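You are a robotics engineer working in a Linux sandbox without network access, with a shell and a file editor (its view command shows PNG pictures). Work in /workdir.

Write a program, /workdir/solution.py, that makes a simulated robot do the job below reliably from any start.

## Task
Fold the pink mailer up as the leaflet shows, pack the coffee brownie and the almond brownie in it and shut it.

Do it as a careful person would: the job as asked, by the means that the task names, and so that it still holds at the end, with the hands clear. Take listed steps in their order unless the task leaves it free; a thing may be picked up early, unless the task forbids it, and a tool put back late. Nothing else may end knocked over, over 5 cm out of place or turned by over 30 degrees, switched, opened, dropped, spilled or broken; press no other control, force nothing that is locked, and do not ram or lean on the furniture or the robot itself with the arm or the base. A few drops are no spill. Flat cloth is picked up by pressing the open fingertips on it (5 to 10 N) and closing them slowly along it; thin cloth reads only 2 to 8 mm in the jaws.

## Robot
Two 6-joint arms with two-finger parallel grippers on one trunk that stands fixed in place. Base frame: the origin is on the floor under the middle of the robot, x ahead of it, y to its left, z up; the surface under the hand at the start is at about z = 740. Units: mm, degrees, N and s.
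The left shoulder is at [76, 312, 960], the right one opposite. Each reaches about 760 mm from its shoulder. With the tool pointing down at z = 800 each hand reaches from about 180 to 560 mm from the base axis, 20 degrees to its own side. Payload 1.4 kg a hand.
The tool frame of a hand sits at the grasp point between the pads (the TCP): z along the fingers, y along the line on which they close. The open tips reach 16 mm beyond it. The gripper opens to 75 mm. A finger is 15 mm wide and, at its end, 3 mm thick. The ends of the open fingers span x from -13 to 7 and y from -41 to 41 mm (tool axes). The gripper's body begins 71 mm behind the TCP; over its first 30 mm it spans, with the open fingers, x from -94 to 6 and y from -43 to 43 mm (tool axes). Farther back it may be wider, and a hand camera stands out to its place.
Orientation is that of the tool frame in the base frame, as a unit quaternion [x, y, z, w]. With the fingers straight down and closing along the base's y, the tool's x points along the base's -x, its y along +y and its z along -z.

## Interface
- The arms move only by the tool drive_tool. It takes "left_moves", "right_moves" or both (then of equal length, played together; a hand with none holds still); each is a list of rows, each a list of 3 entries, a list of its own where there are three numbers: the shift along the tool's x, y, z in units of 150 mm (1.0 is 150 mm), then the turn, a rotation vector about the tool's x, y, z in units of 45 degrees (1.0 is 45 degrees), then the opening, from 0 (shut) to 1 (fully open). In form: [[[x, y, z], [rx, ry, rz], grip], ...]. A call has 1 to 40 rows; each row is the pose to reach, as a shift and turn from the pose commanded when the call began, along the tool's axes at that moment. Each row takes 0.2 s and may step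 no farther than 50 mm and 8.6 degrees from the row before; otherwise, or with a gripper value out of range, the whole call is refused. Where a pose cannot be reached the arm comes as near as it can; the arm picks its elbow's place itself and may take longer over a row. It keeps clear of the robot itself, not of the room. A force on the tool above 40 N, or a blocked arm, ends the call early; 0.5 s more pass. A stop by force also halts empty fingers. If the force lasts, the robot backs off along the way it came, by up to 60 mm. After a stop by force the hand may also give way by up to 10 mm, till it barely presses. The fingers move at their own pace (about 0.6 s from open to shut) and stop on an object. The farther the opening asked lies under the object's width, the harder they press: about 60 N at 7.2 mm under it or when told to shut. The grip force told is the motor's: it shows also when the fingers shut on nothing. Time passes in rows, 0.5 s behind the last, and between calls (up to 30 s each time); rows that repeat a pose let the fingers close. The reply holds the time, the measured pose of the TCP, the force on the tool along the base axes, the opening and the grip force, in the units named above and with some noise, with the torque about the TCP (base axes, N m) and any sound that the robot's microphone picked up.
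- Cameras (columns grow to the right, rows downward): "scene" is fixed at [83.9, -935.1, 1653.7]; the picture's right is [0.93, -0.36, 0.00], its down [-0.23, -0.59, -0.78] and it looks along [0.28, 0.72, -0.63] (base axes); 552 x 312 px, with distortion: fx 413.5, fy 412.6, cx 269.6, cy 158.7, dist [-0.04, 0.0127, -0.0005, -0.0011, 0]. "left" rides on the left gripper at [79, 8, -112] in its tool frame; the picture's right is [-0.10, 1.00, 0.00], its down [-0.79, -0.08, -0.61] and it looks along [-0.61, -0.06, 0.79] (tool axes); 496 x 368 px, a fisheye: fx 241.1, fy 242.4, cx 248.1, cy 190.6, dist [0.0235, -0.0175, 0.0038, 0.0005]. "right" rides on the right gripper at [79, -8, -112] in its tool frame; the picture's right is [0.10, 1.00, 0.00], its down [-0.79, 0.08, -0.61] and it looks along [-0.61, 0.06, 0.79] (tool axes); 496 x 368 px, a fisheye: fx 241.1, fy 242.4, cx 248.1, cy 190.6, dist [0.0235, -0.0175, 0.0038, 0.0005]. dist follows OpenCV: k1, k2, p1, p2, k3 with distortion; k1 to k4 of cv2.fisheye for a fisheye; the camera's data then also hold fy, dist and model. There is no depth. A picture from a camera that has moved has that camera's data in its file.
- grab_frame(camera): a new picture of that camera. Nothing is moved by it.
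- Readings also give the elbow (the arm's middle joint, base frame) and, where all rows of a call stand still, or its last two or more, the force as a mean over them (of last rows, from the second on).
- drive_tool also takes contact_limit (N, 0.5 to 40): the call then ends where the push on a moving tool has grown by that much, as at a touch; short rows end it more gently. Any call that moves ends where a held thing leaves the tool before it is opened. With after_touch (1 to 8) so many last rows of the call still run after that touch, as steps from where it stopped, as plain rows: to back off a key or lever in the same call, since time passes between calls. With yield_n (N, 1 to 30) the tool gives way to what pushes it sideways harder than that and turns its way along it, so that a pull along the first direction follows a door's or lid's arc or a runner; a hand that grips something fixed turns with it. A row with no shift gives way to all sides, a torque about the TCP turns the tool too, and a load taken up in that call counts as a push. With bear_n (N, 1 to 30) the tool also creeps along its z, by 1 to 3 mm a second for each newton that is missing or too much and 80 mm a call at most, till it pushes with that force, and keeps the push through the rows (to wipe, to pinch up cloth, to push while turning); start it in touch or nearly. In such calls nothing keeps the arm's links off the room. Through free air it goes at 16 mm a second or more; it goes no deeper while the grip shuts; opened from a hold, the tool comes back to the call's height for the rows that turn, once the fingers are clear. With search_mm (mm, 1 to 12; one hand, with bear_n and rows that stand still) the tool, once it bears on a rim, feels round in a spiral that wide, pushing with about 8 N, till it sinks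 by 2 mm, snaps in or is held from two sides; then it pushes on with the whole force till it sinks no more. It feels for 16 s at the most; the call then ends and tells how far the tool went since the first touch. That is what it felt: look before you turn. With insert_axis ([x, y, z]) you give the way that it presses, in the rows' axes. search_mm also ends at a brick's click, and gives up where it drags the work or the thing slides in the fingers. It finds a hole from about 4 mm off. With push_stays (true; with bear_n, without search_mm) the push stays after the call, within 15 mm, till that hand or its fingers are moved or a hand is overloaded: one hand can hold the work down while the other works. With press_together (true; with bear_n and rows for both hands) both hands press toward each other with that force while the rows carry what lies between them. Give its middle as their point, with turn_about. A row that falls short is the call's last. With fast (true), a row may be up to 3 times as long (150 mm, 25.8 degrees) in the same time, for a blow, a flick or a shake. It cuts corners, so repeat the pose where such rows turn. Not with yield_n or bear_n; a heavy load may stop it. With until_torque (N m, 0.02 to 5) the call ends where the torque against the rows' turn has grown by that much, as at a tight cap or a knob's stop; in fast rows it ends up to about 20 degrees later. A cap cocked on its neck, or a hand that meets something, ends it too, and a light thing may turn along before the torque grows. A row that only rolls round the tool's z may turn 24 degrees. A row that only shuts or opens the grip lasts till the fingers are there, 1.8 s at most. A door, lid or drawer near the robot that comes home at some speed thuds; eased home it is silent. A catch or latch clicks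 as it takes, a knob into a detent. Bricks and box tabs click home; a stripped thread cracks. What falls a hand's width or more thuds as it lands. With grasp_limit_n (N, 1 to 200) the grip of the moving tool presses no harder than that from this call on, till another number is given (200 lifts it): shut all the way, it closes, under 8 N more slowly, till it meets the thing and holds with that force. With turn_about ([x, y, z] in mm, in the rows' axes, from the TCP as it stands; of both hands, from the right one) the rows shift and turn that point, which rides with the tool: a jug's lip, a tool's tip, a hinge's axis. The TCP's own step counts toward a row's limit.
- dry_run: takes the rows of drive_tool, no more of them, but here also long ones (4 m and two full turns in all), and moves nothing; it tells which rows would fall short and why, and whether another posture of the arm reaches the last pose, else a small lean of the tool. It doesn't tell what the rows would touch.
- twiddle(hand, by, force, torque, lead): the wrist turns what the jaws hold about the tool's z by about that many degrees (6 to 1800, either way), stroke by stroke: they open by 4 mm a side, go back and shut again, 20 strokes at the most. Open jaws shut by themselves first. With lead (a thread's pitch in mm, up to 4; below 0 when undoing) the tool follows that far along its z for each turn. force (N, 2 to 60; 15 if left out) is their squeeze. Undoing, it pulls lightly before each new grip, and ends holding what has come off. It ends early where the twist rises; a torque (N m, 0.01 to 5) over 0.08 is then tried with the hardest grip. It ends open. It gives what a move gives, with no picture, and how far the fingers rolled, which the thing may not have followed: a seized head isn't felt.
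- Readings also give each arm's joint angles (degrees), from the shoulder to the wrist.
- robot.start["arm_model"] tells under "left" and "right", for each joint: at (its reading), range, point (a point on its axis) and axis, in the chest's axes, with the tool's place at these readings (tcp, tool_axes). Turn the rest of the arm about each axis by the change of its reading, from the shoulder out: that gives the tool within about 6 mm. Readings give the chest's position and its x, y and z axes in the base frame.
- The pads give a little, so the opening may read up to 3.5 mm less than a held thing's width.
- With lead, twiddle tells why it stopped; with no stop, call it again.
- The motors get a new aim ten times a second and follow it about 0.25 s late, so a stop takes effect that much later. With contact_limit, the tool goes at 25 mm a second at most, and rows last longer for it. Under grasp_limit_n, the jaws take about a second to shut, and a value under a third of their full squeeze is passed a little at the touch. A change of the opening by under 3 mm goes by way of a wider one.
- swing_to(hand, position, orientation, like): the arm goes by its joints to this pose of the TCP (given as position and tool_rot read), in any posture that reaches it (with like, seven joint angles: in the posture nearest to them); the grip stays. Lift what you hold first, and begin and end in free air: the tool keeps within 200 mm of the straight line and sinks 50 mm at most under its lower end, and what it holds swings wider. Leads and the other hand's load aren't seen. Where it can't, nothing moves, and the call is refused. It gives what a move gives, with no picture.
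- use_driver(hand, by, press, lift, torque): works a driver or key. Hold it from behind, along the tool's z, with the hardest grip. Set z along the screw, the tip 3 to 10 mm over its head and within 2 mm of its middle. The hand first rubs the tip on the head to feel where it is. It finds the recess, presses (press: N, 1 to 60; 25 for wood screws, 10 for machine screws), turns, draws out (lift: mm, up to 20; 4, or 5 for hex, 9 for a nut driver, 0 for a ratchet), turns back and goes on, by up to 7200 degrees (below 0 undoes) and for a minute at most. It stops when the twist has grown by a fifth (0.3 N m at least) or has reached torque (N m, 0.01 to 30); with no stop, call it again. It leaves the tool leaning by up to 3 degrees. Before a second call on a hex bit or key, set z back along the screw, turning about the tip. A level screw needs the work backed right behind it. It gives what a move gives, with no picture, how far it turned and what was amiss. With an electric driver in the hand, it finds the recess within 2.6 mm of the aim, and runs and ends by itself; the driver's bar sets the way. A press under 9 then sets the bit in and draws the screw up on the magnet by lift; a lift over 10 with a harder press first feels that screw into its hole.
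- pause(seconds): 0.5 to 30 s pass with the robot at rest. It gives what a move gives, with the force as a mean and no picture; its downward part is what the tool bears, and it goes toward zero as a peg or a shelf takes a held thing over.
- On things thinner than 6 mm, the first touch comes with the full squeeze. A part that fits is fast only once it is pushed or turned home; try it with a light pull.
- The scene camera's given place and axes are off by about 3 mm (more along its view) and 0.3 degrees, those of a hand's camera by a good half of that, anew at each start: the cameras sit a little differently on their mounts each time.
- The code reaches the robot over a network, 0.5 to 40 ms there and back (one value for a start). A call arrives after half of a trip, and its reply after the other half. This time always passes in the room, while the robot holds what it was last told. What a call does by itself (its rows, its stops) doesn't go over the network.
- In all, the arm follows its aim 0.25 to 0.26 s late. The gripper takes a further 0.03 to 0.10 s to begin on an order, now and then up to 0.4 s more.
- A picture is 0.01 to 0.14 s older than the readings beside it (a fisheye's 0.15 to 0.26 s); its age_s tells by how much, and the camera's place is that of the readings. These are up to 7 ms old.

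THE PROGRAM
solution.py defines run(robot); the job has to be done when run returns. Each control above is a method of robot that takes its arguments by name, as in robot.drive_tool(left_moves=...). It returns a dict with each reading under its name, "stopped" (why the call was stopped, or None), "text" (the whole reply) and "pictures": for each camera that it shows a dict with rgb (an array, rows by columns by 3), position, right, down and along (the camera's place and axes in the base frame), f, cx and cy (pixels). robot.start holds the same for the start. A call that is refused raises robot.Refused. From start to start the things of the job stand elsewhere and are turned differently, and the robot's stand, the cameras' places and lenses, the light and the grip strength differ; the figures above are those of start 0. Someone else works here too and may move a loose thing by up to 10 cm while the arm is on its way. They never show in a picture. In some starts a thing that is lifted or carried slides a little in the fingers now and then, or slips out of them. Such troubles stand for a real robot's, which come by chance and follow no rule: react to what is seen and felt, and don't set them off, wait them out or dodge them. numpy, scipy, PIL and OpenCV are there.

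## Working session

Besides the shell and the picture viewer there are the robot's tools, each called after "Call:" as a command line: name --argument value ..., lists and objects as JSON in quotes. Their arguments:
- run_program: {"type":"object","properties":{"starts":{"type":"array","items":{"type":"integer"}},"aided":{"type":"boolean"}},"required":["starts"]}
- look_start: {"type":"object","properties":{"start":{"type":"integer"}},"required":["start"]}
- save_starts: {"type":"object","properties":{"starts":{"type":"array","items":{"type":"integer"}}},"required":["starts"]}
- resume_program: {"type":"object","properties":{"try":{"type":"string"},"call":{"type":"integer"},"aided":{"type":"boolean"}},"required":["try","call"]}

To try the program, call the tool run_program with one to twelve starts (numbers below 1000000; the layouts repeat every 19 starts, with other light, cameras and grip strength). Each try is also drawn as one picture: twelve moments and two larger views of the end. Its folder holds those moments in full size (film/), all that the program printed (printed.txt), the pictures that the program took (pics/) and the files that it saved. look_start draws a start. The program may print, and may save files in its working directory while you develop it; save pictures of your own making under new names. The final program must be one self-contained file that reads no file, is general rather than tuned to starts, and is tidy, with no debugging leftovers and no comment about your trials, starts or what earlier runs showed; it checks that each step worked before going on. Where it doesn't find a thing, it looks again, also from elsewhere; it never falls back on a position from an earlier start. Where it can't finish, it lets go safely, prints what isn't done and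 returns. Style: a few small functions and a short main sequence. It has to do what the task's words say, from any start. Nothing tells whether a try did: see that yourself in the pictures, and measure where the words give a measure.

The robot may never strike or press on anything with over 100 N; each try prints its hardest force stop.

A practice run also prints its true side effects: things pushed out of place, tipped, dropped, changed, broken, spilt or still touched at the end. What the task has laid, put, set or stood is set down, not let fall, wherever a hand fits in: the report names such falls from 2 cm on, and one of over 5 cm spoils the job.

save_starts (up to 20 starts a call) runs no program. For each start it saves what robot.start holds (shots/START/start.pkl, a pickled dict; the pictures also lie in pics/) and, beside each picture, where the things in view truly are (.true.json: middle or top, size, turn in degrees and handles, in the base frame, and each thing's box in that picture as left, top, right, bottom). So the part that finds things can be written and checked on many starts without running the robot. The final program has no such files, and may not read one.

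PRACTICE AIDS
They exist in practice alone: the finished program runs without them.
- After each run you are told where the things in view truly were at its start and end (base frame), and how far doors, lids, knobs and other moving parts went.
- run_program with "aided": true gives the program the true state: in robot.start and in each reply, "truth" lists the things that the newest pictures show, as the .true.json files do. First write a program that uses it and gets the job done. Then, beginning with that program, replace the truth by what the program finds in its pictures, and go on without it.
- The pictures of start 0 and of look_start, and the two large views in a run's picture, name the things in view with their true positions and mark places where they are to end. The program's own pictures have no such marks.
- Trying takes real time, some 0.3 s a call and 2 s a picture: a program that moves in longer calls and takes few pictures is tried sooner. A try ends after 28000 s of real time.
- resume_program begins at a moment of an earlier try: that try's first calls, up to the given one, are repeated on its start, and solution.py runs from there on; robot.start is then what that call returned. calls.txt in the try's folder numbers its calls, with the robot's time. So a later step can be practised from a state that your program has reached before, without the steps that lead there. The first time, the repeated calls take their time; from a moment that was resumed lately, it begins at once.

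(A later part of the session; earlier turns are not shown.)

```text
truly, parts that move: pink mailer right wall top turns from 90 (shut) to 0 (open) degrees: 0 at the start, 0 to 0.2 on the way, 0.2 at the end; pink mailer right inner wall turns from 90 (shut) to 0 (open) degrees: 0 at the start, 0 to 0.1 on the way, 0.1 at the end; pink mailer right outer wall turns from 90 (shut) to 0 (open) degrees: 0 at the start, 0 to 0.2 on the way, 0.2 at the end; pink mailer right front ear turns from 90 (shut) to 0 (open) degrees: -0 at the start, -0 to 0.1 on the way, 0 at the end; pink mailer right back ear turns from 90 (shut) to 0 (open) degrees: 0 at the start, -0.1 to 0.4 on the way, 0 at the end; pink mailer front wall turns from 90 (shut) to 0 (open) degrees: 0 at the start, 0 to 0.1 on the way, 0 at the end; pink mailer back wall turns from 90 (shut) to 0 (open) degrees: -0 at the start, -0.1 to 0.1 on the way, 0 at the end; pink mailer right lid wing turns from 90 (shut) to 0 (open) degrees: 0 at the start, -0.2 to 0.3 on the way, 0 at the end
NotDone('step loosen_back did not bend the card far enough')

start 53: the program ran to its end; ended at 1067 s after 474 calls; force stops 1, the hardest at 40 N; side effects: none; picture: runs/056_start53/film.png
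truly, at the start (base frame, mm): pink mailer middle [359.0, 0.0, 741.0], turned -55.0 degrees; coffee brownie middle [364.0, 326.0, 750.0], turned -106.0 degrees; pink mailer inside top [362.0, 2.0, 743.0], turned -55.0 degrees; almond brownie middle [550.0, -306.0, 750.0], turned -7.0 degrees; pink mailer left inner wall middle [245.0, 163.0, 741.0], turned to 0.0 degrees (shut 90.0, open 0.0); pink mailer left lid wing middle [447.0, 197.0, 741.0], turned to 0.0 degrees (shut 90.0, open 0.0); pink mailer left back ear middle [364.0, 153.0, 741.0], turned to 0.0 degrees (shut 90.0, open 0.0); pink mailer left wall top middle [264.0, 135.0, 741.0], turned to 0.0 degrees (shut 90.0, open 0.0); pink mailer right front ear middle [354.0, -153.0, 741.0], turned to -0.0 degrees (shut 90.0, open 0.0); pink mailer left outer wall middle [284.0, 106.0, 741.0], turned to 0.0 degrees (shut 90.0, open 0.0)
truly, at the end (base frame, mm): pink mailer left wall top middle [445.0, 79.0, 804.0], turned to 93.9 degrees (shut 90.0, open 0.0); pink mailer right wall top middle [427.0, -110.0, 805.0], turned to 80.2 degrees (shut 90.0, open 0.0); pink mailer left lid wing middle [442.0, 72.0, 785.0], turned to 88.9 degrees (shut 90.0, open 0.0); pink mailer right lid wing middle [425.0, -102.0, 785.0], turned to 88.8 degrees (shut 90.0, open 0.0); pink mailer left outer wall middle [446.0, 83.0, 773.0], turned to 89.6 degrees (shut 90.0, open 0.0); pink mailer right outer wall middle [426.0, -113.0, 773.0], turned to 89.6 degrees (shut 90.0, open 0.0); pink mailer lid middle [436.0, -15.0, 809.0], turned to 84.7 degrees (shut 90.0, open 0.0); pink mailer tuck flap middle [380.0, -10.0, 785.0], turned to 99.6 degrees (shut 90.0, open 0.0); pink mailer front wall middle [375.0, -9.0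, 773.0], turned to 90.2 degrees (shut 90.0, open 0.0); pink mailer back wall middle [497.0, -21.0, 773.0], turned to 91.2 degrees (shut 90.0, open 0.0); leaflet middle [797.0, -48.0, 873.0], turned -93.0 degrees
truly, parts that move: pink mailer left inner wall turns from 90 (shut) to 0 (open) degrees: 0 at the start, 0 to 97.5 on the way, 85.4 at the end; pink mailer left lid wing turns from 90 (shut) to 0 (open) degrees: 0 at the start, 0 to 92.2 on the way, 88.9 at the end; pink mailer left back ear turns from 90 (shut) to 0 (open) degrees: 0 at the start, -1.2 to 164.8 on the way, 89.6 at the end; pink mailer left wall top turns from 90 (shut) to 0 (open) degrees: 0 at the start, -1.8 to 94.3 on the way, 93.9 at the end; pink mailer right front ear turns from 90 (shut) to 0 (open) degrees: -0 at the start, -13.7 to 172 on the way, 89.6 at the end; pink mailer left outer wall turns from 90 (shut) to 0 (open) degrees: 0 at the start, -0.1 to 90.5 on the way, 89.6 at the end; pink mailer back wall turns from 90 (shut) to 0 (open) degrees: -0 at the start, -0 to 136.3 on the way, 91.2 at the end; pink mailer lid turns from 90 (shut) to 0 (open) degrees: -0 at the start, -18.1 to 84.7 on the way, 84.7 at the end

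start 54: the program ran to its end; ended at 1148 s after 522 calls; force stops 1, the hardest at 40 N; side effects: none; picture: runs/056_start54/film.png
truly, at the start (base frame, mm): pink mailer middle [463.0, 158.0, 741.0], turned -84.0 degrees; coffee brownie middle [456.0, 499.0, 750.0], turned 53.0 degrees; pink mailer inside top [467.0, 158.0, 743.0], turned -84.0 degrees; almond brownie middle [698.0, -103.0, 750.0], turned 130.0 degrees; pink mailer left inner wall middle [443.0, 356.0, 741.0], turned to 0.0 degrees (shut 90.0, open 0.0); pink mailer left front ear middle [360.0, 270.0, 741.0], turned to -0.0 degrees (shut 90.0, open 0.0); pink mailer left wall top middle [447.0, 322.0, 741.0], turned to 0.0 degrees (shut 90.0, open 0.0); pink mailer left outer wall middle [450.0, 287.0, 741.0], turned to 0.0 degrees (shut 90.0, open 0.0); pink mailer right inner wall middle [483.0, -40.0, 741.0], turned to 0.0 degrees (shut 90.0, open 0.0)
truly, at the end (base frame, mm): pink mailer right wall top middle [446.0, -115.0, 805.0], turned to 81.7 degrees (shut 90.0, open 0.0); pink mailer left wall top middle [461.0, 75.0, 805.0], turned to 83.7 degrees (shut 90.0, open 0.0); pink mailer right lid wing middle [448.0, -107.0, 779.0], turned to 89.0 degrees (shut 90.0, open 0.0); pink mailer right front ear middle [409.0, -112.0, 774.0], turned to 89.5 degrees (shut 90.0, open 0.0); pink mailer right outer wall middle [445.0, -118.0, 773.0], turned to 89.6 degrees (shut 90.0, open 0.0); pink mailer right inner wall middle [446.0, -111.0, 774.0], turned to 97.6 degrees (shut 90.0, open 0.0); pink mailer left front ear middle [424.0, 78.0, 774.0], turned to 89.5 degrees (shut 90.0, open 0.0); pink mailer left lid wing middle [462.0, 67.0, 779.0], turned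 to 89.0 degrees (shut 90.0, open 0.0); pink mailer left outer wall middle [461.0, 78.0, 773.0], turned to 89.6 degrees (shut 90.0, open 0.0); pink mailer left inner wall middle [460.0, 71.0, 774.0], turned to 95.6 degrees (shut 90.0, open 0.0); pink mailer lid middle [455.0, -20.0, 802.0], turned to 92.1 degrees (shut 90.0, open 0.0); pink mailer front wall middle [389.0, -15.0, 773.0], turned to 84.1 degrees (shut 90.0, open 0.0); pink mailer back wall middle [515.0, -25.0, 773.0], turned to 89.9 degrees (shut 90.0, open 0.0)
truly, parts that move: pink mailer left inner wall turns from 90 (shut) to 0 (open) degrees: 0 at the start, 0 to 122.1 on the way, 95.6 at the end; pink mailer left front ear turns from 90 (shut) to 0 (open) degrees: -0 at the start, -11.3 to 172 on the way, 89.5 at the end; pink mailer left wall top turns from 90 (shut) to 0 (open) degrees: 0 at the start, -1.8 to 84.3 on the way, 83.7 at the end; pink mailer left outer wall turns from 90 (shut) to 0 (open) degrees: 0 at the start, -0.2 to 91.5 on the way, 89.6 at the end; pink mailer right inner wall turns from 90 (shut) to 0 (open) degrees: 0 at the start, 0 to 139.2 on the way, 97.6 at the end; pink mailer left back ear turns from 90 (shut) to 0 (open) degrees: 0 at the start, -1.3 to 171.7 on the way, 89.5 at the end; pink mailer front wall turns from 90 (shut) to 0 (open) degrees: 0 at the start, -0.8 to 140.4 on the way, 84.1 at the end; pink mailer back wall turns from 90 (shut) to 0 (open) degrees: -0 at the start, -0 to 137.1 on the way, 89.9 at the end

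start 55: the program ran to its end; ended at 1149 s after 514 calls; force stops 0; side effects: none; picture: runs/056_start55/film.png
truly, at the start (base frame, mm): pink mailer middle [384.0, -31.0, 741.0], turned -90.0 degrees; coffee brownie middle [540.0, 257.0, 750.0], turned 69.0 degrees; pink mailer inside top [388.0, -31.0, 743.0], turned -90.0 degrees; almond brownie middle [364.0, -406.0, 750.0], turned -140.0 degrees; pink mailer right inner wall middle [385.0, -231.0, 741.0], turned to 0.0 degrees (shut 90.0, open 0.0); pink mailer left front ear middle [291.0, 90.0, 741.0], turned to -0.0 degrees (shut 90.0, open 0.0); pink mailer right wall top middle [385.0, -196.0, 741.0], turned to 0.0 degrees (shut 90.0, open 0.0); pink mailer right outer wall middle [385.0, -161.0, 741.0], turned to 0.0 degrees (shut 90.0, open 0.0); pink mailer left outer wall middle [383.0, 99.0, 741.0], turned to 0.0 degrees (shut 90.0, open 0.0); pink mailer left wall top middle [383.0, 133.0, 741.0], turned to 0.0 degrees (shut 90.0, open 0.0); pink mailer left inner wall middle [382.0, 168.0, 741.0], turned to 0.0 degrees (shut 90.0, open 0.0); pink mailer right front ear middle [293.0, -154.0, 741.0], turned to -0.0 degrees (shut 90.0, open 0.0); pink mailer right back ear middle [476.0, -153.0, 741.0], turned to 0.0 degrees (shut 90.0, open 0.0); pink mailer front wall middle [291.0, -32.0, 741.0], turned to 0.0 degrees (shut 90.0, open 0.0); pink mailer left back ear middle [475.0, 92.0, 741.0], turned to 0.0 degrees (shut 90.0, open 0.0); pink mailer back wall middle [477.0, -31.0, 741.0], turned to -0.0 degrees (shut 90.0, open 0.0)
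truly, at the end (base frame, mm): pink mailer right wall top middle [435.0, -120.0, 805.0], turned to 81.0 degrees (shut 90.0, open 0.0); pink mailer left wall top middle [458.0, 69.0, 805.0], turned to 90.4 degrees (shut 90.0, open 0.0); pink mailer right lid wing middle [436.0, -112.0, 779.0], turned to 89.0 degrees (shut 90.0, open 0.0); pink mailer right outer wall middle [434.0, -123.0, 773.0], turned to 89.6 degrees (shut 90.0, open 0.0); pink mailer right inner wall middle [435.0, -116.0, 775.0], turned to 98.3 degrees (shut 90.0, open 0.0); pink mailer left front ear middle [422.0, 74.0, 774.0], turned to 89.5 degrees (shut 90.0, open 0.0); pink mailer left lid wing middle [458.0, 61.0, 779.0], turned to 89.0 degrees (shut 90.0, open 0.0); pink mailer left outer wall middle [459.0, 72.0, 773.0], turned to 89.6 degrees (shut 90.0, open 0.0); pink mailer left inner wall middle [458.0, 65.0, 773.0], turned to 89.0 degrees (shut 90.0, open 0.0); pink mailer lid middle [447.0, -25.0, 803.0], turned to 90.7 degrees (shut 90.0, open 0.0); pink mailer tuck flap middle [390.0, -18.0, 773.0], turned to 92.9 degrees (shut 90.0, open 0.0); pink mailer front wall middle [383.0, -17.0, 773.0], turned to 84.6 degrees (shut 90.0, open 0.0); pink mailer back wall middle [507.0, -33.0, 773.0], turned to 90.8 degrees (shut 90.0, open 0.0); leaflet middle [791.0, 17.0, 873.0], turned -84.0 degrees
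truly, parts that move: pink mailer right inner wall turns from 90 (shut) to 0 (open) degrees: 0 at the start, 0 to 136.5 on the way, 98.3 at the end; pink mailer left front ear turns from 90 (shut) to 0 (open) degrees: -0 at the start, -9.2 to 170.2 on the way, 89.5 at the end; pink mailer right wall top turns from 90 (shut) to 0 (open) degrees: 0 at the start, -1.8 to 81.7 on the way, 81 at the end; pink mailer right outer wall turns from 90 (shut) to 0 (open) degrees: 0 at the start, -0.1 to 90.6 on the way, 89.6 at the end; pink mailer left outer wall turns from 90 (shut) to 0 (open) degrees: 0 at the start, -0.1 to 90.7 on the way, 89.6 at the end; pink mailer left wall top turns from 90 (shut) to 0 (open) degrees: 0 at the start, -1.9 to 90.5 on the way, 90.4 at the end; pink mailer left inner wall turns from 90 (shut) to 0 (open) degrees: 0 at the start, 0 to 105.7 on the way, 89 at the end; pink mailer right front ear turns from 90 (shut) to 0 (open) degrees: -0 at the start, -9.2 to 171.6 on the way, 89.5 at the end

start 56: the program ran to its end; ended at 1181 s after 543 calls; force stops 0; side effects: none; picture: runs/056_start56/film.png
truly, at the start (base frame, mm): pink mailer middle [282.0, -2.0, 741.0], turned -55.0 degrees; coffee brownie middle [220.0, 457.0, 750.0], turned 1.0 degrees; pink mailer inside top [286.0, 0.0, 743.0], turned -55.0 degrees; almond brownie middle [238.0, -272.0, 750.0], turned -27.0 degrees; pink mailer right outer wall middle [357.0, -109.0, 741.0], turned to 0.0 degrees (shut 90.0, open 0.0); pink mailer right wall top middle [376.0, -138.0, 741.0], turned to 0.0 degrees (shut 90.0, open 0.0); pink mailer right front ear middle [277.0, -155.0, 741.0], turned to -0.0 degrees (shut 90.0, open 0.0); pink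 mailer right back ear middle [428.0, -51.0, 741.0], turned to 0.0 degrees (shut 90.0, open 0.0); pink mailer right inner wall middle [396.0, -166.0, 741.0], turned to 0.0 degrees (shut 90.0, open 0.0); pink mailer front wall middle [206.0, -55.0, 741.0], turned to 0.0 degrees (shut 90.0, open 0.0); pink mailer back wall middle [359.0, 51.0, 741.0], turned to -0.0 degrees (shut 90.0, open 0.0); pink mailer right lid wing middle [498.0, 13.0, 741.0], turned to 0.0 degrees (shut 90.0, open 0.0); pink mailer lid middle [434.0, 103.0, 741.0], turned to -0.0 degrees (shut 90.0, open 0.0); pink mailer left outer wall middle [208.0, 104.0, 741.0], turned to 0.0 degrees (shut 90.0, open 0.0); pink mailer left front ear middle [137.0, 46.0, 741.0], turned to -0.0 degrees (shut 90.0, open 0.0); pink mailer left back ear middle [288.0, 150.0, 741.0], turned to 0.0 degrees (shut 90.0, open 0.0)
truly, at the end (base frame, mm): pink mailer left wall top middle [466.0, 86.0, 805.0], turned to 89.8 degrees (shut 90.0, open 0.0); pink mailer right wall top middle [451.0, -103.0, 805.0], turned to 82.1 degrees (shut 90.0, open 0.0); pink mailer left front ear middle [429.0, 89.0, 774.0], turned to 89.5 degrees (shut 90.0, open 0.0); pink mailer left lid wing middle [466.0, 79.0, 779.0], turned to 89.0 degrees (shut 90.0, open 0.0); pink mailer right lid wing middle [452.0, -96.0, 779.0], turned to 89.0 degrees (shut 90.0, open 0.0); pink mailer left outer wall middle [466.0, 90.0, 773.0], turned to 89.6 degrees (shut 90.0, open 0.0); pink mailer right front ear middle [414.0, -100.0, 774.0], turned to 89.5 degrees (shut 90.0, open 0.0); pink mailer right outer wall middle [450.0, -107.0, 773.0], turned to 89.6 degrees (shut 90.0, open 0.0); pink mailer left inner wall middle [466.0, 83.0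, 774.0], turned to 89.5 degrees (shut 90.0, open 0.0); pink mailer right inner wall middle [451.0, -100.0, 774.0], turned to 97.2 degrees (shut 90.0, open 0.0); pink mailer lid middle [459.0, -9.0, 802.0], turned to 91.7 degrees (shut 90.0, open 0.0); pink mailer front wall middle [394.0, -3.0, 773.0], turned to 84.6 degrees (shut 90.0, open 0.0); pink mailer tuck flap middle [402.0, -4.0, 772.0], turned to 91.7 degrees (shut 90.0, open 0.0); pink mailer back wall middle [519.0, -13.0, 773.0], turned to 90.6 degrees (shut 90.0, open 0.0); leaflet middle [698.0, -25.0, 873.0], turned -88.0 degrees
truly, parts that move: pink mailer right outer wall turns from 90 (shut) to 0 (open) degrees: 0 at the start, -0.1 to 90.5 on the way, 89.6 at the end; pink mailer right wall top turns from 90 (shut) to 0 (open) degrees: 0 at the start, -1.7 to 83 on the way, 82.1 at the end; pink mailer right front ear turns from 90 (shut) to 0 (open) degrees: -0 at the start, -12.4 to 172 on the way, 89.5 at the end; pink mailer right back ear turns from 90 (shut) to 0 (open) degrees: 0 at the start, -1.6 to 172 on the way, 89.6 at the end; pink mailer right inner wall turns from 90 (shut) to 0 (open) degrees: 0 at the start, -0.1 to 112.3 on the way, 97.2 at the end; pink mailer front wall turns from 90 (shut) to 0 (open) degrees: 0 at the start, 0 to 141 on the way, 84.6 at the end; pink mailer back wall turns from 90 (shut) to 0 (open) degrees: -0 at the start, -0 to 135.9 on the way, 90.6 at the end; pink mailer right lid wing turns from 90 (shut) to 0 (open) degrees: 0 at the start, 0 to 93.8 on the way, 89 at the end

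start 57: the program ran to its end; ended at 1039 s after 456 calls; force stops 0; side effects: none; picture: runs/056_start57/film.png
truly, at the start (base frame, mm): pink mailer middle [400.0, 2.0, 741.0], turned -54.0 degrees; coffee brownie middle [579.0, 377.0, 750.0], turned 87.0 degrees; pink mailer inside top [404.0, 4.0, 743.0], turned -54.0 degrees; almond brownie middle [368.0, -315.0, 750.0], turned -88.0 degrees; pink mailer front wall middle [325.0, -53.0, 741.0], turned to 0.0 degrees (shut 90.0, open 0.0); pink mailer right front ear middle [398.0, -151.0, 741.0], turned to -0.0 degrees (shut 90.0, open 0.0); pink mailer right outer wall middle [476.0, -104.0, 741.0], turned to 0.0 degrees (shut 90.0, open 0.0); pink mailer left front ear middle [254.0, 47.0, 741.0], turned to -0.0 degrees (shut 90.0, open 0.0); pink mailer right wall top middle [497.0, -132.0, 741.0], turned to 0.0 degrees (shut 90.0, open 0.0); pink mailer right inner wall middle [517.0, -160.0, 741.0], turned to 0.0 degrees (shut 90.0, open 0.0); pink mailer left outer wall middle [324.0, 107.0, 741.0], turned to 0.0 degrees (shut 90.0, open 0.0); pink mailer back wall middle [476.0, 56.0, 741.0], turned to -0.0 degrees (shut 90.0, open 0.0); pink mailer right back ear middle [546.0, -44.0, 741.0], turned to 0.0 degrees (shut 90.0, open 0.0); pink mailer left wall top middle [304.0, 135.0, 741.0], turned to 0.0 degrees (shut 90.0, open 0.0); pink mailer left inner wall middle [284.0, 163.0, 741.0], turned to 0.0 degrees (shut 90.0, open 0.0); pink mailer left back ear middle [403.0, 155.0, 741.0], turned to 0.0 degrees (shut 90.0, open 0.0)
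truly, at the end (base frame, mm): pink mailer middle [457.0, -9.0, 741.0], turned -93.0 degrees; pink mailer left wall top middle [461.0, 86.0, 805.0], turned to 88.3 degrees (shut 90.0, open 0.0); pink mailer right wall top middle [452.0, -104.0, 805.0], turned to 82.0 degrees (shut 90.0, open 0.0); pink mailer left lid wing middle [467.0, 78.0, 779.0], turned to 89.0 degrees (shut 90.0, open 0.0); pink mailer left outer wall middle [462.0, 89.0, 773.0], turned to 89.5 degrees (shut 90.0, open 0.0); pink mailer left inner wall middle [461.0, 82.0, 774.0], turned to 91.0 degrees (shut 90.0, open 0.0); pink mailer right lid wing middle [458.0, -97.0, 779.0], turned to 89.0 degrees (shut 90.0, open 0.0); pink mailer right outer wall middle [452.0, -108.0, 773.0], turned to 89.6 degrees (shut 90.0, open 0.0); pink mailer right front ear middle [415.0, -102.0, 774.0], turned to 89.5 degrees (shut 90.0, open 0.0); pink mailer right inner wall middle [452.0, -101.0, 774.0], turned to 97.3 degrees (shut 90.0, open 0.0); pink mailer lid middle [463.0, -10.0, 803.0], turned to 95.4 degrees (shut 90.0, open 0.0); pink mailer tuck flap middle [405.0, -7.0, 773.0], turned to 91.6 degrees (shut 90.0, open 0.0); pink mailer front wall middle [392.0, -6.0, 773.0], turned to 84.4 degrees (shut 90.0, open 0.0); pink mailer back wall middle [520.0, -12.0, 773.0], turned to 86.0 degrees (shut 90.0, open 0.0); leaflet middle [792.0, 53.0, 873.0], turned -90.0 degrees
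truly, parts that move: pink mailer front wall turns from 90 (shut) to 0 (open) degrees: 0 at the start, 0 to 141.3 on the way, 84.4 at the end; pink mailer right front ear turns from 90 (shut) to 0 (open) degrees: -0 at the start, -13.1 to 172 on the way, 89.5 at the end; pink mailer right outer wall turns from 90 (shut) to 0 (open) degrees: 0 at the start, -0.1 to 90.6 on the way, 89.6 at the end; pink mailer left front ear turns from 90 (shut) to 0 (open) degrees: -0 at the start, -13.1 to 161.2 on the way, 89.5 at the end; pink mailer right wall top turns from 90 (shut) to 0 (open) degrees: 0 at the start, -1.6 to 82.3 on the way, 82 at the end; pink mailer right inner wall turns from 90 (shut) to 0 (open) degrees: 0 at the start, 0 to 136.7 on the way, 97.3 at the end; pink mailer left outer wall turns from 90 (shut) to 0 (open) degrees: 0 at the start, -0.1 to 90.5 on the way, 89.5 at the end; pink mailer back wall turns from 90 (shut) to 0 (open) degrees: -0 at the start, -0 to 135.6 on the way, 86 at the end

start 58: the program ran to its end; ended at 1079 s after 492 calls; force stops 0; side effects: none; picture: runs/056_start58/film.png
truly, at the start (base frame, mm): pink mailer middle [492.0, 25.0, 741.0], turned 150.0 degrees; coffee brownie middle [476.0, 356.0, 750.0], turned -124.0 degrees; pink mailer inside top [490.0, 22.0, 743.0], turned 150.0 degrees; almond brownie middle [454.0, -319.0, 750.0], turned -42.0 degrees; pink mailer right lid wing middle [304.0, -80.0, 741.0], turned to 0.0 degrees (shut 90.0, open 0.0); pink mailer lid middle [400.0, -134.0, 741.0], turned to -0.0 degrees (shut 90.0, open 0.0); pink mailer tuck flap middle [356.0, -211.0, 741.0], turned to -0.0 degrees (shut 90.0, open 0.0); pink mailer right back ear middle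 [340.0, 7.0, 741.0], turned to 0.0 degrees (shut 90.0, open 0.0); pink mailer back wall middle [445.0, -55.0, 741.0], turned to -0.0 degrees (shut 90.0, open 0.0); pink mailer left lid wing middle [495.0, -190.0, 741.0], turned to 0.0 degrees (shut 90.0, open 0.0); pink mailer right outer wall middle [379.0, 90.0, 741.0], turned to 0.0 degrees (shut 90.0, open 0.0); pink mailer right wall top middle [349.0, 108.0, 741.0], turned to 0.0 degrees (shut 90.0, open 0.0); pink mailer right inner wall middle [319.0, 125.0, 741.0], turned to 0.0 degrees (shut 90.0, open 0.0); pink mailer left back ear middle [552.0, -115.0, 741.0], turned to 0.0 degrees (shut 90.0, open 0.0); pink mailer right front ear middle [432.0, 166.0, 741.0], turned to -0.0 degrees (shut 90.0, open 0.0); pink mailer left outer wall middle [605.0, -39.0, 741.0], turned to 0.0 degrees (shut 90.0, open 0.0)
truly, at the end (base frame, mm): pink mailer right wall top middle [441.0, -96.0, 805.0], turned to 80.9 degrees (shut 90.0, open 0.0); pink mailer left wall top middle [452.0, 94.0, 805.0], turned to 89.0 degrees (shut 90.0, open 0.0); pink mailer left front ear middle [415.0, 96.0, 774.0], turned to 89.5 degrees (shut 90.0, open 0.0); pink mailer right lid wing middle [445.0, -88.0, 779.0], turned to 89.0 degrees (shut 90.0, open 0.0); pink mailer left lid wing middle [455.0, 86.0, 779.0], turned to 89.0 degrees (shut 90.0, open 0.0); pink mailer right outer wall middle [441.0, -99.0, 773.0], turned to 89.6 degrees (shut 90.0, open 0.0); pink mailer left outer wall middle [452.0, 98.0, 773.0], turned to 89.5 degrees (shut 90.0, open 0.0); pink mailer right inner wall middle [441.0, -92.0, 775.0], turned to 98.4 degrees (shut 90.0, open 0.0); pink mailer right front ear middle [404.0, -94.0, 774.0],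 turned to 89.5 degrees (shut 90.0, open 0.0); pink mailer left inner wall middle [451.0, 90.0, 774.0], turned to 90.3 degrees (shut 90.0, open 0.0); pink mailer lid middle [450.0, -1.0, 803.0], turned to 93.6 degrees (shut 90.0, open 0.0); pink mailer tuck flap middle [392.0, 2.0, 773.0], turned to 92.2 degrees (shut 90.0, open 0.0); pink mailer front wall middle [382.0, 3.0, 773.0], turned to 84.5 degrees (shut 90.0, open 0.0); pink mailer back wall middle [509.0, -4.0, 773.0], turned to 88.1 degrees (shut 90.0, open 0.0)
truly, parts that move: pink mailer right lid wing turns from 90 (shut) to 0 (open) degrees: 0 at the start, -2.2 to 93.3 on the way, 89 at the end; pink mailer lid turns from 90 (shut) to 0 (open) degrees: -0 at the start, -14.6 to 94.1 on the way, 93.6 at the end; pink mailer tuck flap turns from 90 (shut) to 0 (open) degrees: -0 at the start, -2.1 to 155.9 on the way, 92.2 at the end; pink mailer right back ear turns from 90 (shut) to 0 (open) degrees: 0 at the start, -1.7 to 171.8 on the way, 89.5 at the end; pink mailer back wall turns from 90 (shut) to 0 (open) degrees: -0 at the start, -0 to 136 on the way, 88.1 at the end; pink mailer left lid wing turns from 90 (shut) to 0 (open) degrees: 0 at the start, 0 to 93.5 on the way, 89 at the end; pink mailer right outer wall turns from 90 (shut) to 0 (open) degrees: 0 at the start, -0.2 to 90.5 on the way, 89.6 at the end; pink mailer right wall top turns from 90 (shut) to 0 (open) degrees: 0 at the start, -1.4 to 81.2 on the way, 80.9 at the end

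start 62: the program ran to its end; ended at 1282 s after 595 calls; force stops 0; side effects: none; picture: runs/056_start62/film.png
truly, at the start (base frame, mm): pink mailer middle [449.0, 18.0, 741.0], turned 162.0 degrees; coffee brownie middle [590.0, 251.0, 750.0], turned -153.0 degrees; pink mailer inside top [448.0, 15.0, 743.0], turned 162.0 degrees; almond brownie middle [445.0, -410.0, 750.0], turned 100.0 degrees; pink mailer tuck flap middle [364.0, -240.0, 741.0], turned to -0.0 degrees (shut 90.0, open 0.0); pink mailer lid middle [391.0, -157.0, 741.0], turned to -0.0 degrees (shut 90.0, open 0.0); pink mailer left lid wing middle [496.0, -192.0, 741.0], turned to 0.0 degrees (shut 90.0, open 0.0); pink mailer right lid wing middle [286.0, -123.0, 741.0], turned to 0.0 degrees (shut 90.0, open 0.0); pink mailer back wall middle [420.0, -70.0, 741.0], turned to -0.0 degrees (shut 90.0, open 0.0); pink mailer left back ear middle [537.0, -107.0, 741.0], turned to 0.0 degrees (shut 90.0, open 0.0); pink mailer right back ear middle [304.0, -30.0, 741.0], turned to 0.0 degrees (shut 90.0, open 0.0); pink mailer left outer wall middle [573.0, -23.0, 741.0], turned to 0.0 degrees (shut 90.0, open 0.0); pink mailer right outer wall middle [326.0, 59.0, 741.0], turned to -0.0 degrees (shut 90.0, open 0.0); pink mailer left wall top middle [606.0, -34.0, 741.0], turned to 0.0 degrees (shut 90.0, open 0.0); pink mailer right wall top middle [293.0, 70.0, 741.0], turned to 0.0 degrees (shut 90.0, open 0.0); pink mailer left inner wall middle [638.0, -44.0, 741.0], turned to 0.0 degrees (shut 90.0, open 0.0)
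truly, at the end (base frame, mm): pink mailer left wall top middle [449.0, 102.0, 804.0], turned to 93.2 degrees (shut 90.0, open 0.0); pink mailer right wall top middle [443.0, -88.0, 804.0], turned to 90.5 degrees (shut 90.0, open 0.0); pink mailer left lid wing middle [448.0, 95.0, 780.0], turned to 89.0 degrees (shut 90.0, open 0.0); pink mailer left outer wall middle [449.0, 106.0, 773.0], turned to 89.6 degrees (shut 90.0, open 0.0); pink mailer left inner wall middle [449.0, 99.0, 773.0], turned to 86.2 degrees (shut 90.0, open 0.0); pink mailer right lid wing middle [444.0, -80.0, 780.0], turned to 89.0 degrees (shut 90.0, open 0.0); pink mailer right outer wall middle [443.0, -91.0, 773.0], turned to 89.6 degrees (shut 90.0, open 0.0); pink mailer right inner wall middle [444.0, -84.0, 773.0], turned to 88.8 degrees (shut 90.0, open 0.0); pink mailer lid middle [446.0, 7.0, 803.0], turned to 90.2 degrees (shut 90.0, open 0.0); pink mailer tuck flap middle [388.0, 9.0, 773.0], turned to 91.8 degrees (shut 90.0, open 0.0); pink mailer front wall middle [383.0, 9.0, 773.0], turned to 86.1 degrees (shut 90.0, open 0.0); pink mailer back wall middle [507.0, 6.0, 773.0], turned to 91.2 degrees (shut 90.0, open 0.0)
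truly, parts that move: pink mailer tuck flap turns from 90 (shut) to 0 (open) degrees: -0 at the start, -2 to 155.7 on the way, 91.8 at the end; pink mailer lid turns from 90 (shut) to 0 (open) degrees: -0 at the start, -14.5 to 91 on the way, 90.2 at the end; pink mailer left lid wing turns from 90 (shut) to 0 (open) degrees: 0 at the start, -0.1 to 90.6 on the way, 89 at the end; pink mailer right lid wing turns from 90 (shut) to 0 (open) degrees: 0 at the start, 0 to 93.3 on the way, 89 at the end; pink mailer back wall turns from 90 (shut) to 0 (open) degrees: -0 at the start, -0 to 136.8 on the way, 91.2 at the end; pink mailer left back ear turns from 90 (shut) to 0 (open) degrees: 0 at the start, -1.3 to 161 on the way, 89.6 at the end; pink mailer right back ear turns from 90 (shut) to 0 (open) degrees: 0 at the start, -2.6 to 172 on the way, 89.6 at the end; pink mailer left outer wall turns from 90 (shut) to 0 (open) degrees: 0 at the start, -0.8 to 90.6 on the way, 89.6 at the end

start 66: the program ran to its end; ended at 1118 s after 501 calls; force stops 0; side effects: none; picture: runs/056_start66/film.png
truly, at the start (base frame, mm): pink mailer middle [249.0, 33.0, 741.0], turned -97.0 degrees; coffee brownie middle [300.0, 434.0, 750.0], turned 175.0 degrees; pink mailer inside top [253.0, 32.0, 743.0], turned -97.0 degrees; almond brownie middle [431.0, -300.0, 750.0], turned 26.0 degrees; pink mailer right back ear middle [326.0, -100.0, 741.0], turned to 0.0 degrees (shut 90.0, open 0.0); pink mailer right outer wall middle [234.0, -97.0, 741.0], turned to 0.0 degrees (shut 90.0, open 0.0); pink mailer right wall top middle [230.0, -131.0, 741.0], turned to 0.0 degrees (shut 90.0, open 0.0); pink mailer right lid wing middle [420.0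, -99.0, 741.0], turned to 0.0 degrees (shut 90.0, open 0.0); pink mailer right inner wall middle [226.0, -165.0, 741.0], turned to 0.0 degrees (shut 90.0, open 0.0); pink mailer back wall middle [342.0, 22.0, 741.0], turned to -0.0 degrees (shut 90.0, open 0.0); pink mailer lid middle [432.0, 11.0, 741.0], turned to -0.0 degrees (shut 90.0, open 0.0); pink mailer left inner wall middle [272.0, 230.0, 741.0], turned to 0.0 degrees (shut 90.0, open 0.0); pink mailer left wall top middle [268.0, 196.0, 741.0], turned to 0.0 degrees (shut 90.0, open 0.0); pink mailer left back ear middle [354.0, 144.0, 741.0], turned to 0.0 degrees (shut 90.0, open 0.0); pink mailer left outer wall middle [264.0, 162.0, 741.0], turned to 0.0 degrees (shut 90.0, open 0.0); pink mailer right front ear middle [144.0, -78.0, 741.0], turned to -0.0 degrees (shut 90.0, open 0.0)
truly, at the end (base frame, mm): pink mailer middle [447.0, -3.0, 741.0], turned -91.0 degrees; pink mailer left wall top middle [450.0, 92.0, 805.0], turned to 88.7 degrees (shut 90.0, open 0.0); pink mailer right wall top middle [445.0, -98.0, 805.0], turned to 79.9 degrees (shut 90.0, open 0.0); pink mailer left front ear middle [412.0, 93.0, 774.0], turned to 89.5 degrees (shut 90.0, open 0.0); pink mailer left lid wing middle [455.0, 84.0, 779.0], turned to 89.0 degrees (shut 90.0, open 0.0); pink mailer right lid wing middle [451.0, -90.0, 779.0], turned to 89.0 degrees (shut 90.0, open 0.0); pink mailer right front ear middle [408.0, -97.0, 774.0], turned to 89.5 degrees (shut 90.0, open 0.0); pink mailer left outer wall middle [450.0, 96.0, 773.0], turned to 89.5 degrees (shut 90.0, open 0.0); pink mailer right outer wall middle [445.0, -101.0, 773.0], turned to 89.6 degrees (shut 90.0, open 0.0); pink mailer left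 inner wall middle [449.0, 88.0, 774.0], turned to 90.6 degrees (shut 90.0, open 0.0); pink mailer right inner wall middle [445.0, -94.0, 775.0], turned to 99.3 degrees (shut 90.0, open 0.0); pink mailer lid middle [454.0, -3.0, 803.0], turned to 96.0 degrees (shut 90.0, open 0.0); pink mailer tuck flap middle [394.0, -2.0, 773.0], turned to 88.9 degrees (shut 90.0, open 0.0); pink mailer front wall middle [383.0, -1.0, 773.0], turned to 84.4 degrees (shut 90.0, open 0.0); pink mailer back wall middle [511.0, -5.0, 773.0], turned to 85.4 degrees (shut 90.0, open 0.0); leaflet middle [691.0, 82.0, 873.0], turned -92.0 degrees
truly, parts that move: pink mailer right back ear turns from 90 (shut) to 0 (open) degrees: 0 at the start, -2.1 to 168.3 on the way, 89.5 at the end; pink mailer right outer wall turns from 90 (shut) to 0 (open) degrees: 0 at the start, -0.1 to 90.5 on the way, 89.6 at the end; pink mailer right wall top turns from 90 (shut) to 0 (open) degrees: 0 at the start, -1.7 to 80.4 on the way, 79.9 at the end; pink mailer right lid wing turns from 90 (shut) to 0 (open) degrees: 0 at the start, -3.3 to 94.8 on the way, 89 at the end; pink mailer right inner wall turns from 90 (shut) to 0 (open) degrees: 0 at the start, 0 to 140.1 on the way, 99.3 at the end; pink mailer back wall turns from 90 (shut) to 0 (open) degrees: -0 at the start, -0 to 136.3 on the way, 85.4 at the end; pink mailer lid turns from 90 (shut) to 0 (open) degrees: -0 at the start, -14.1 to 96.7 on the way, 96 at the end; pink mailer left inner wall turns from 90 (shut) to 0 (open) degrees: 0 at the start, 0 to 120.4 on the way, 90.6 at the end

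start 68: the program ran to its end; ended at 1089 s after 504 calls; force stops 0; side effects: none; picture: runs/056_start68/film.png
truly, at the start (base frame, mm): pink mailer middle [362.0, -17.0, 741.0], turned -96.0 degrees; coffee brownie middle [528.0, 272.0, 750.0], turned 90.0 degrees; pink mailer inside top [366.0, -17.0, 743.0], turned -96.0 degrees; almond brownie middle [318.0, -287.0, 750.0], turned -1.0 degrees; pink mailer right inner wall middle [341.0, -215.0, 741.0], turned to 0.0 degrees (shut 90.0, open 0.0); pink mailer right wall top middle [345.0, -181.0, 741.0], turned to 0.0 degrees (shut 90.0, open 0.0); pink mailer right outer wall middle [348.0, -146.0, 741.0], turned to 0.0 degrees (shut 90.0, open 0.0); pink mailer right back ear middle [440.0, -148.0, 741.0], turned to 0.0 degrees (shut 90.0, open 0.0); pink mailer right front ear middle [258.0, -129.0, 741.0], turned to -0.0 degrees (shut 90.0, open 0.0); pink mailer right lid wing middle [535.0, -146.0, 741.0], turned to 0.0 degrees (shut 90.0, open 0.0); pink mailer back wall middle [454.0, -26.0, 741.0], turned to -0.0 degrees (shut 90.0, open 0.0); pink mailer front wall middle [269.0, -7.0, 741.0], turned to 0.0 degrees (shut 90.0, open 0.0); pink mailer lid middle [545.0, -36.0, 741.0], turned to -0.0 degrees (shut 90.0, open 0.0); pink mailer left inner wall middle [382.0, 181.0, 741.0], turned to 0.0 degrees (shut 90.0, open 0.0); pink mailer left outer wall middle [375.0, 113.0, 741.0], turned to 0.0 degrees (shut 90.0, open 0.0); pink mailer left back ear middle [465.0, 96.0, 741.0], turned to 0.0 degrees (shut 90.0, open 0.0)
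truly, at the end (base frame, mm): pink mailer middle [452.0, -21.0, 741.0], turned -97.0 degrees; pink mailer right wall top middle [441.0, -116.0, 805.0], turned to 84.8 degrees (shut 90.0, open 0.0); pink mailer left wall top middle [463.0, 73.0, 805.0], turned to 88.7 degrees (shut 90.0, open 0.0); pink mailer right lid wing middle [447.0, -109.0, 779.0], turned to 89.0 degrees (shut 90.0, open 0.0); pink mailer right front ear middle [404.0, -112.0, 774.0], turned to 89.5 degrees (shut 90.0, open 0.0); pink mailer right outer wall middle [440.0, -119.0, 773.0], turned to 89.5 degrees (shut 90.0, open 0.0); pink mailer right inner wall middle [441.0, -112.0, 774.0], turned to 94.5 degrees (shut 90.0, open 0.0); pink mailer left front ear middle [426.0, 77.0, 774.0], turned to 89.5 degrees (shut 90.0, open 0.0); pink mailer left lid wing middle [467.0, 65.0, 779.0], turned to 89.0 degrees (shut 90.0, open 0.0); pink mailer left outer wall middle [463.0, 76.0, 773.0], turned to 89.5 degrees (shut 90.0, open 0.0); pink mailer left inner wall middle [462.0, 69.0, 774.0], turned to 90.6 degrees (shut 90.0, open 0.0); pink mailer lid middle [457.0, -22.0, 802.0], turned to 95.5 degrees (shut 90.0, open 0.0); pink mailer tuck flap middle [398.0, -15.0, 772.0], turned to 88.3 degrees (shut 90.0, open 0.0); pink mailer front wall middle [388.0, -14.0, 773.0], turned to 84.5 degrees (shut 90.0, open 0.0); pink mailer back wall middle [515.0, -29.0, 773.0], turned to 86.3 degrees (shut 90.0, open 0.0); leaflet middle [801.0, -10.0, 873.0], turned -89.0 degrees
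truly, parts that move: pink mailer right inner wall turns from 90 (shut) to 0 (open) degrees: 0 at the start, 0 to 121.5 on the way, 94.5 at the end; pink mailer right wall top turns from 90 (shut) to 0 (open) degrees: 0 at the start, -5.3 to 85.1 on the way, 84.8 at the end; pink mailer right outer wall turns from 90 (shut) to 0 (open) degrees: 0 at the start, -1.5 to 90.4 on the way, 89.5 at the end; pink mailer right back ear turns from 90 (shut) to 0 (open) degrees: 0 at the start, -1.7 to 165.4 on the way, 89.5 at the end; pink mailer right front ear turns from 90 (shut) to 0 (open) degrees: -0 at the start, -8.8 to 171.7 on the way, 89.5 at the end; pink mailer right lid wing turns from 90 (shut) to 0 (open) degrees: 0 at the start, 0 to 91.9 on the way, 89 at the end; pink mailer back wall turns from 90 (shut) to 0 (open) degrees: -0 at the start, -0 to 135.7 on the way, 86.3 at the end; pink mailer front wall turns from 90 (shut) to 0 (open) degrees: 0 at the start, 0 to 139.3 on the way, 84.5 at the end
```

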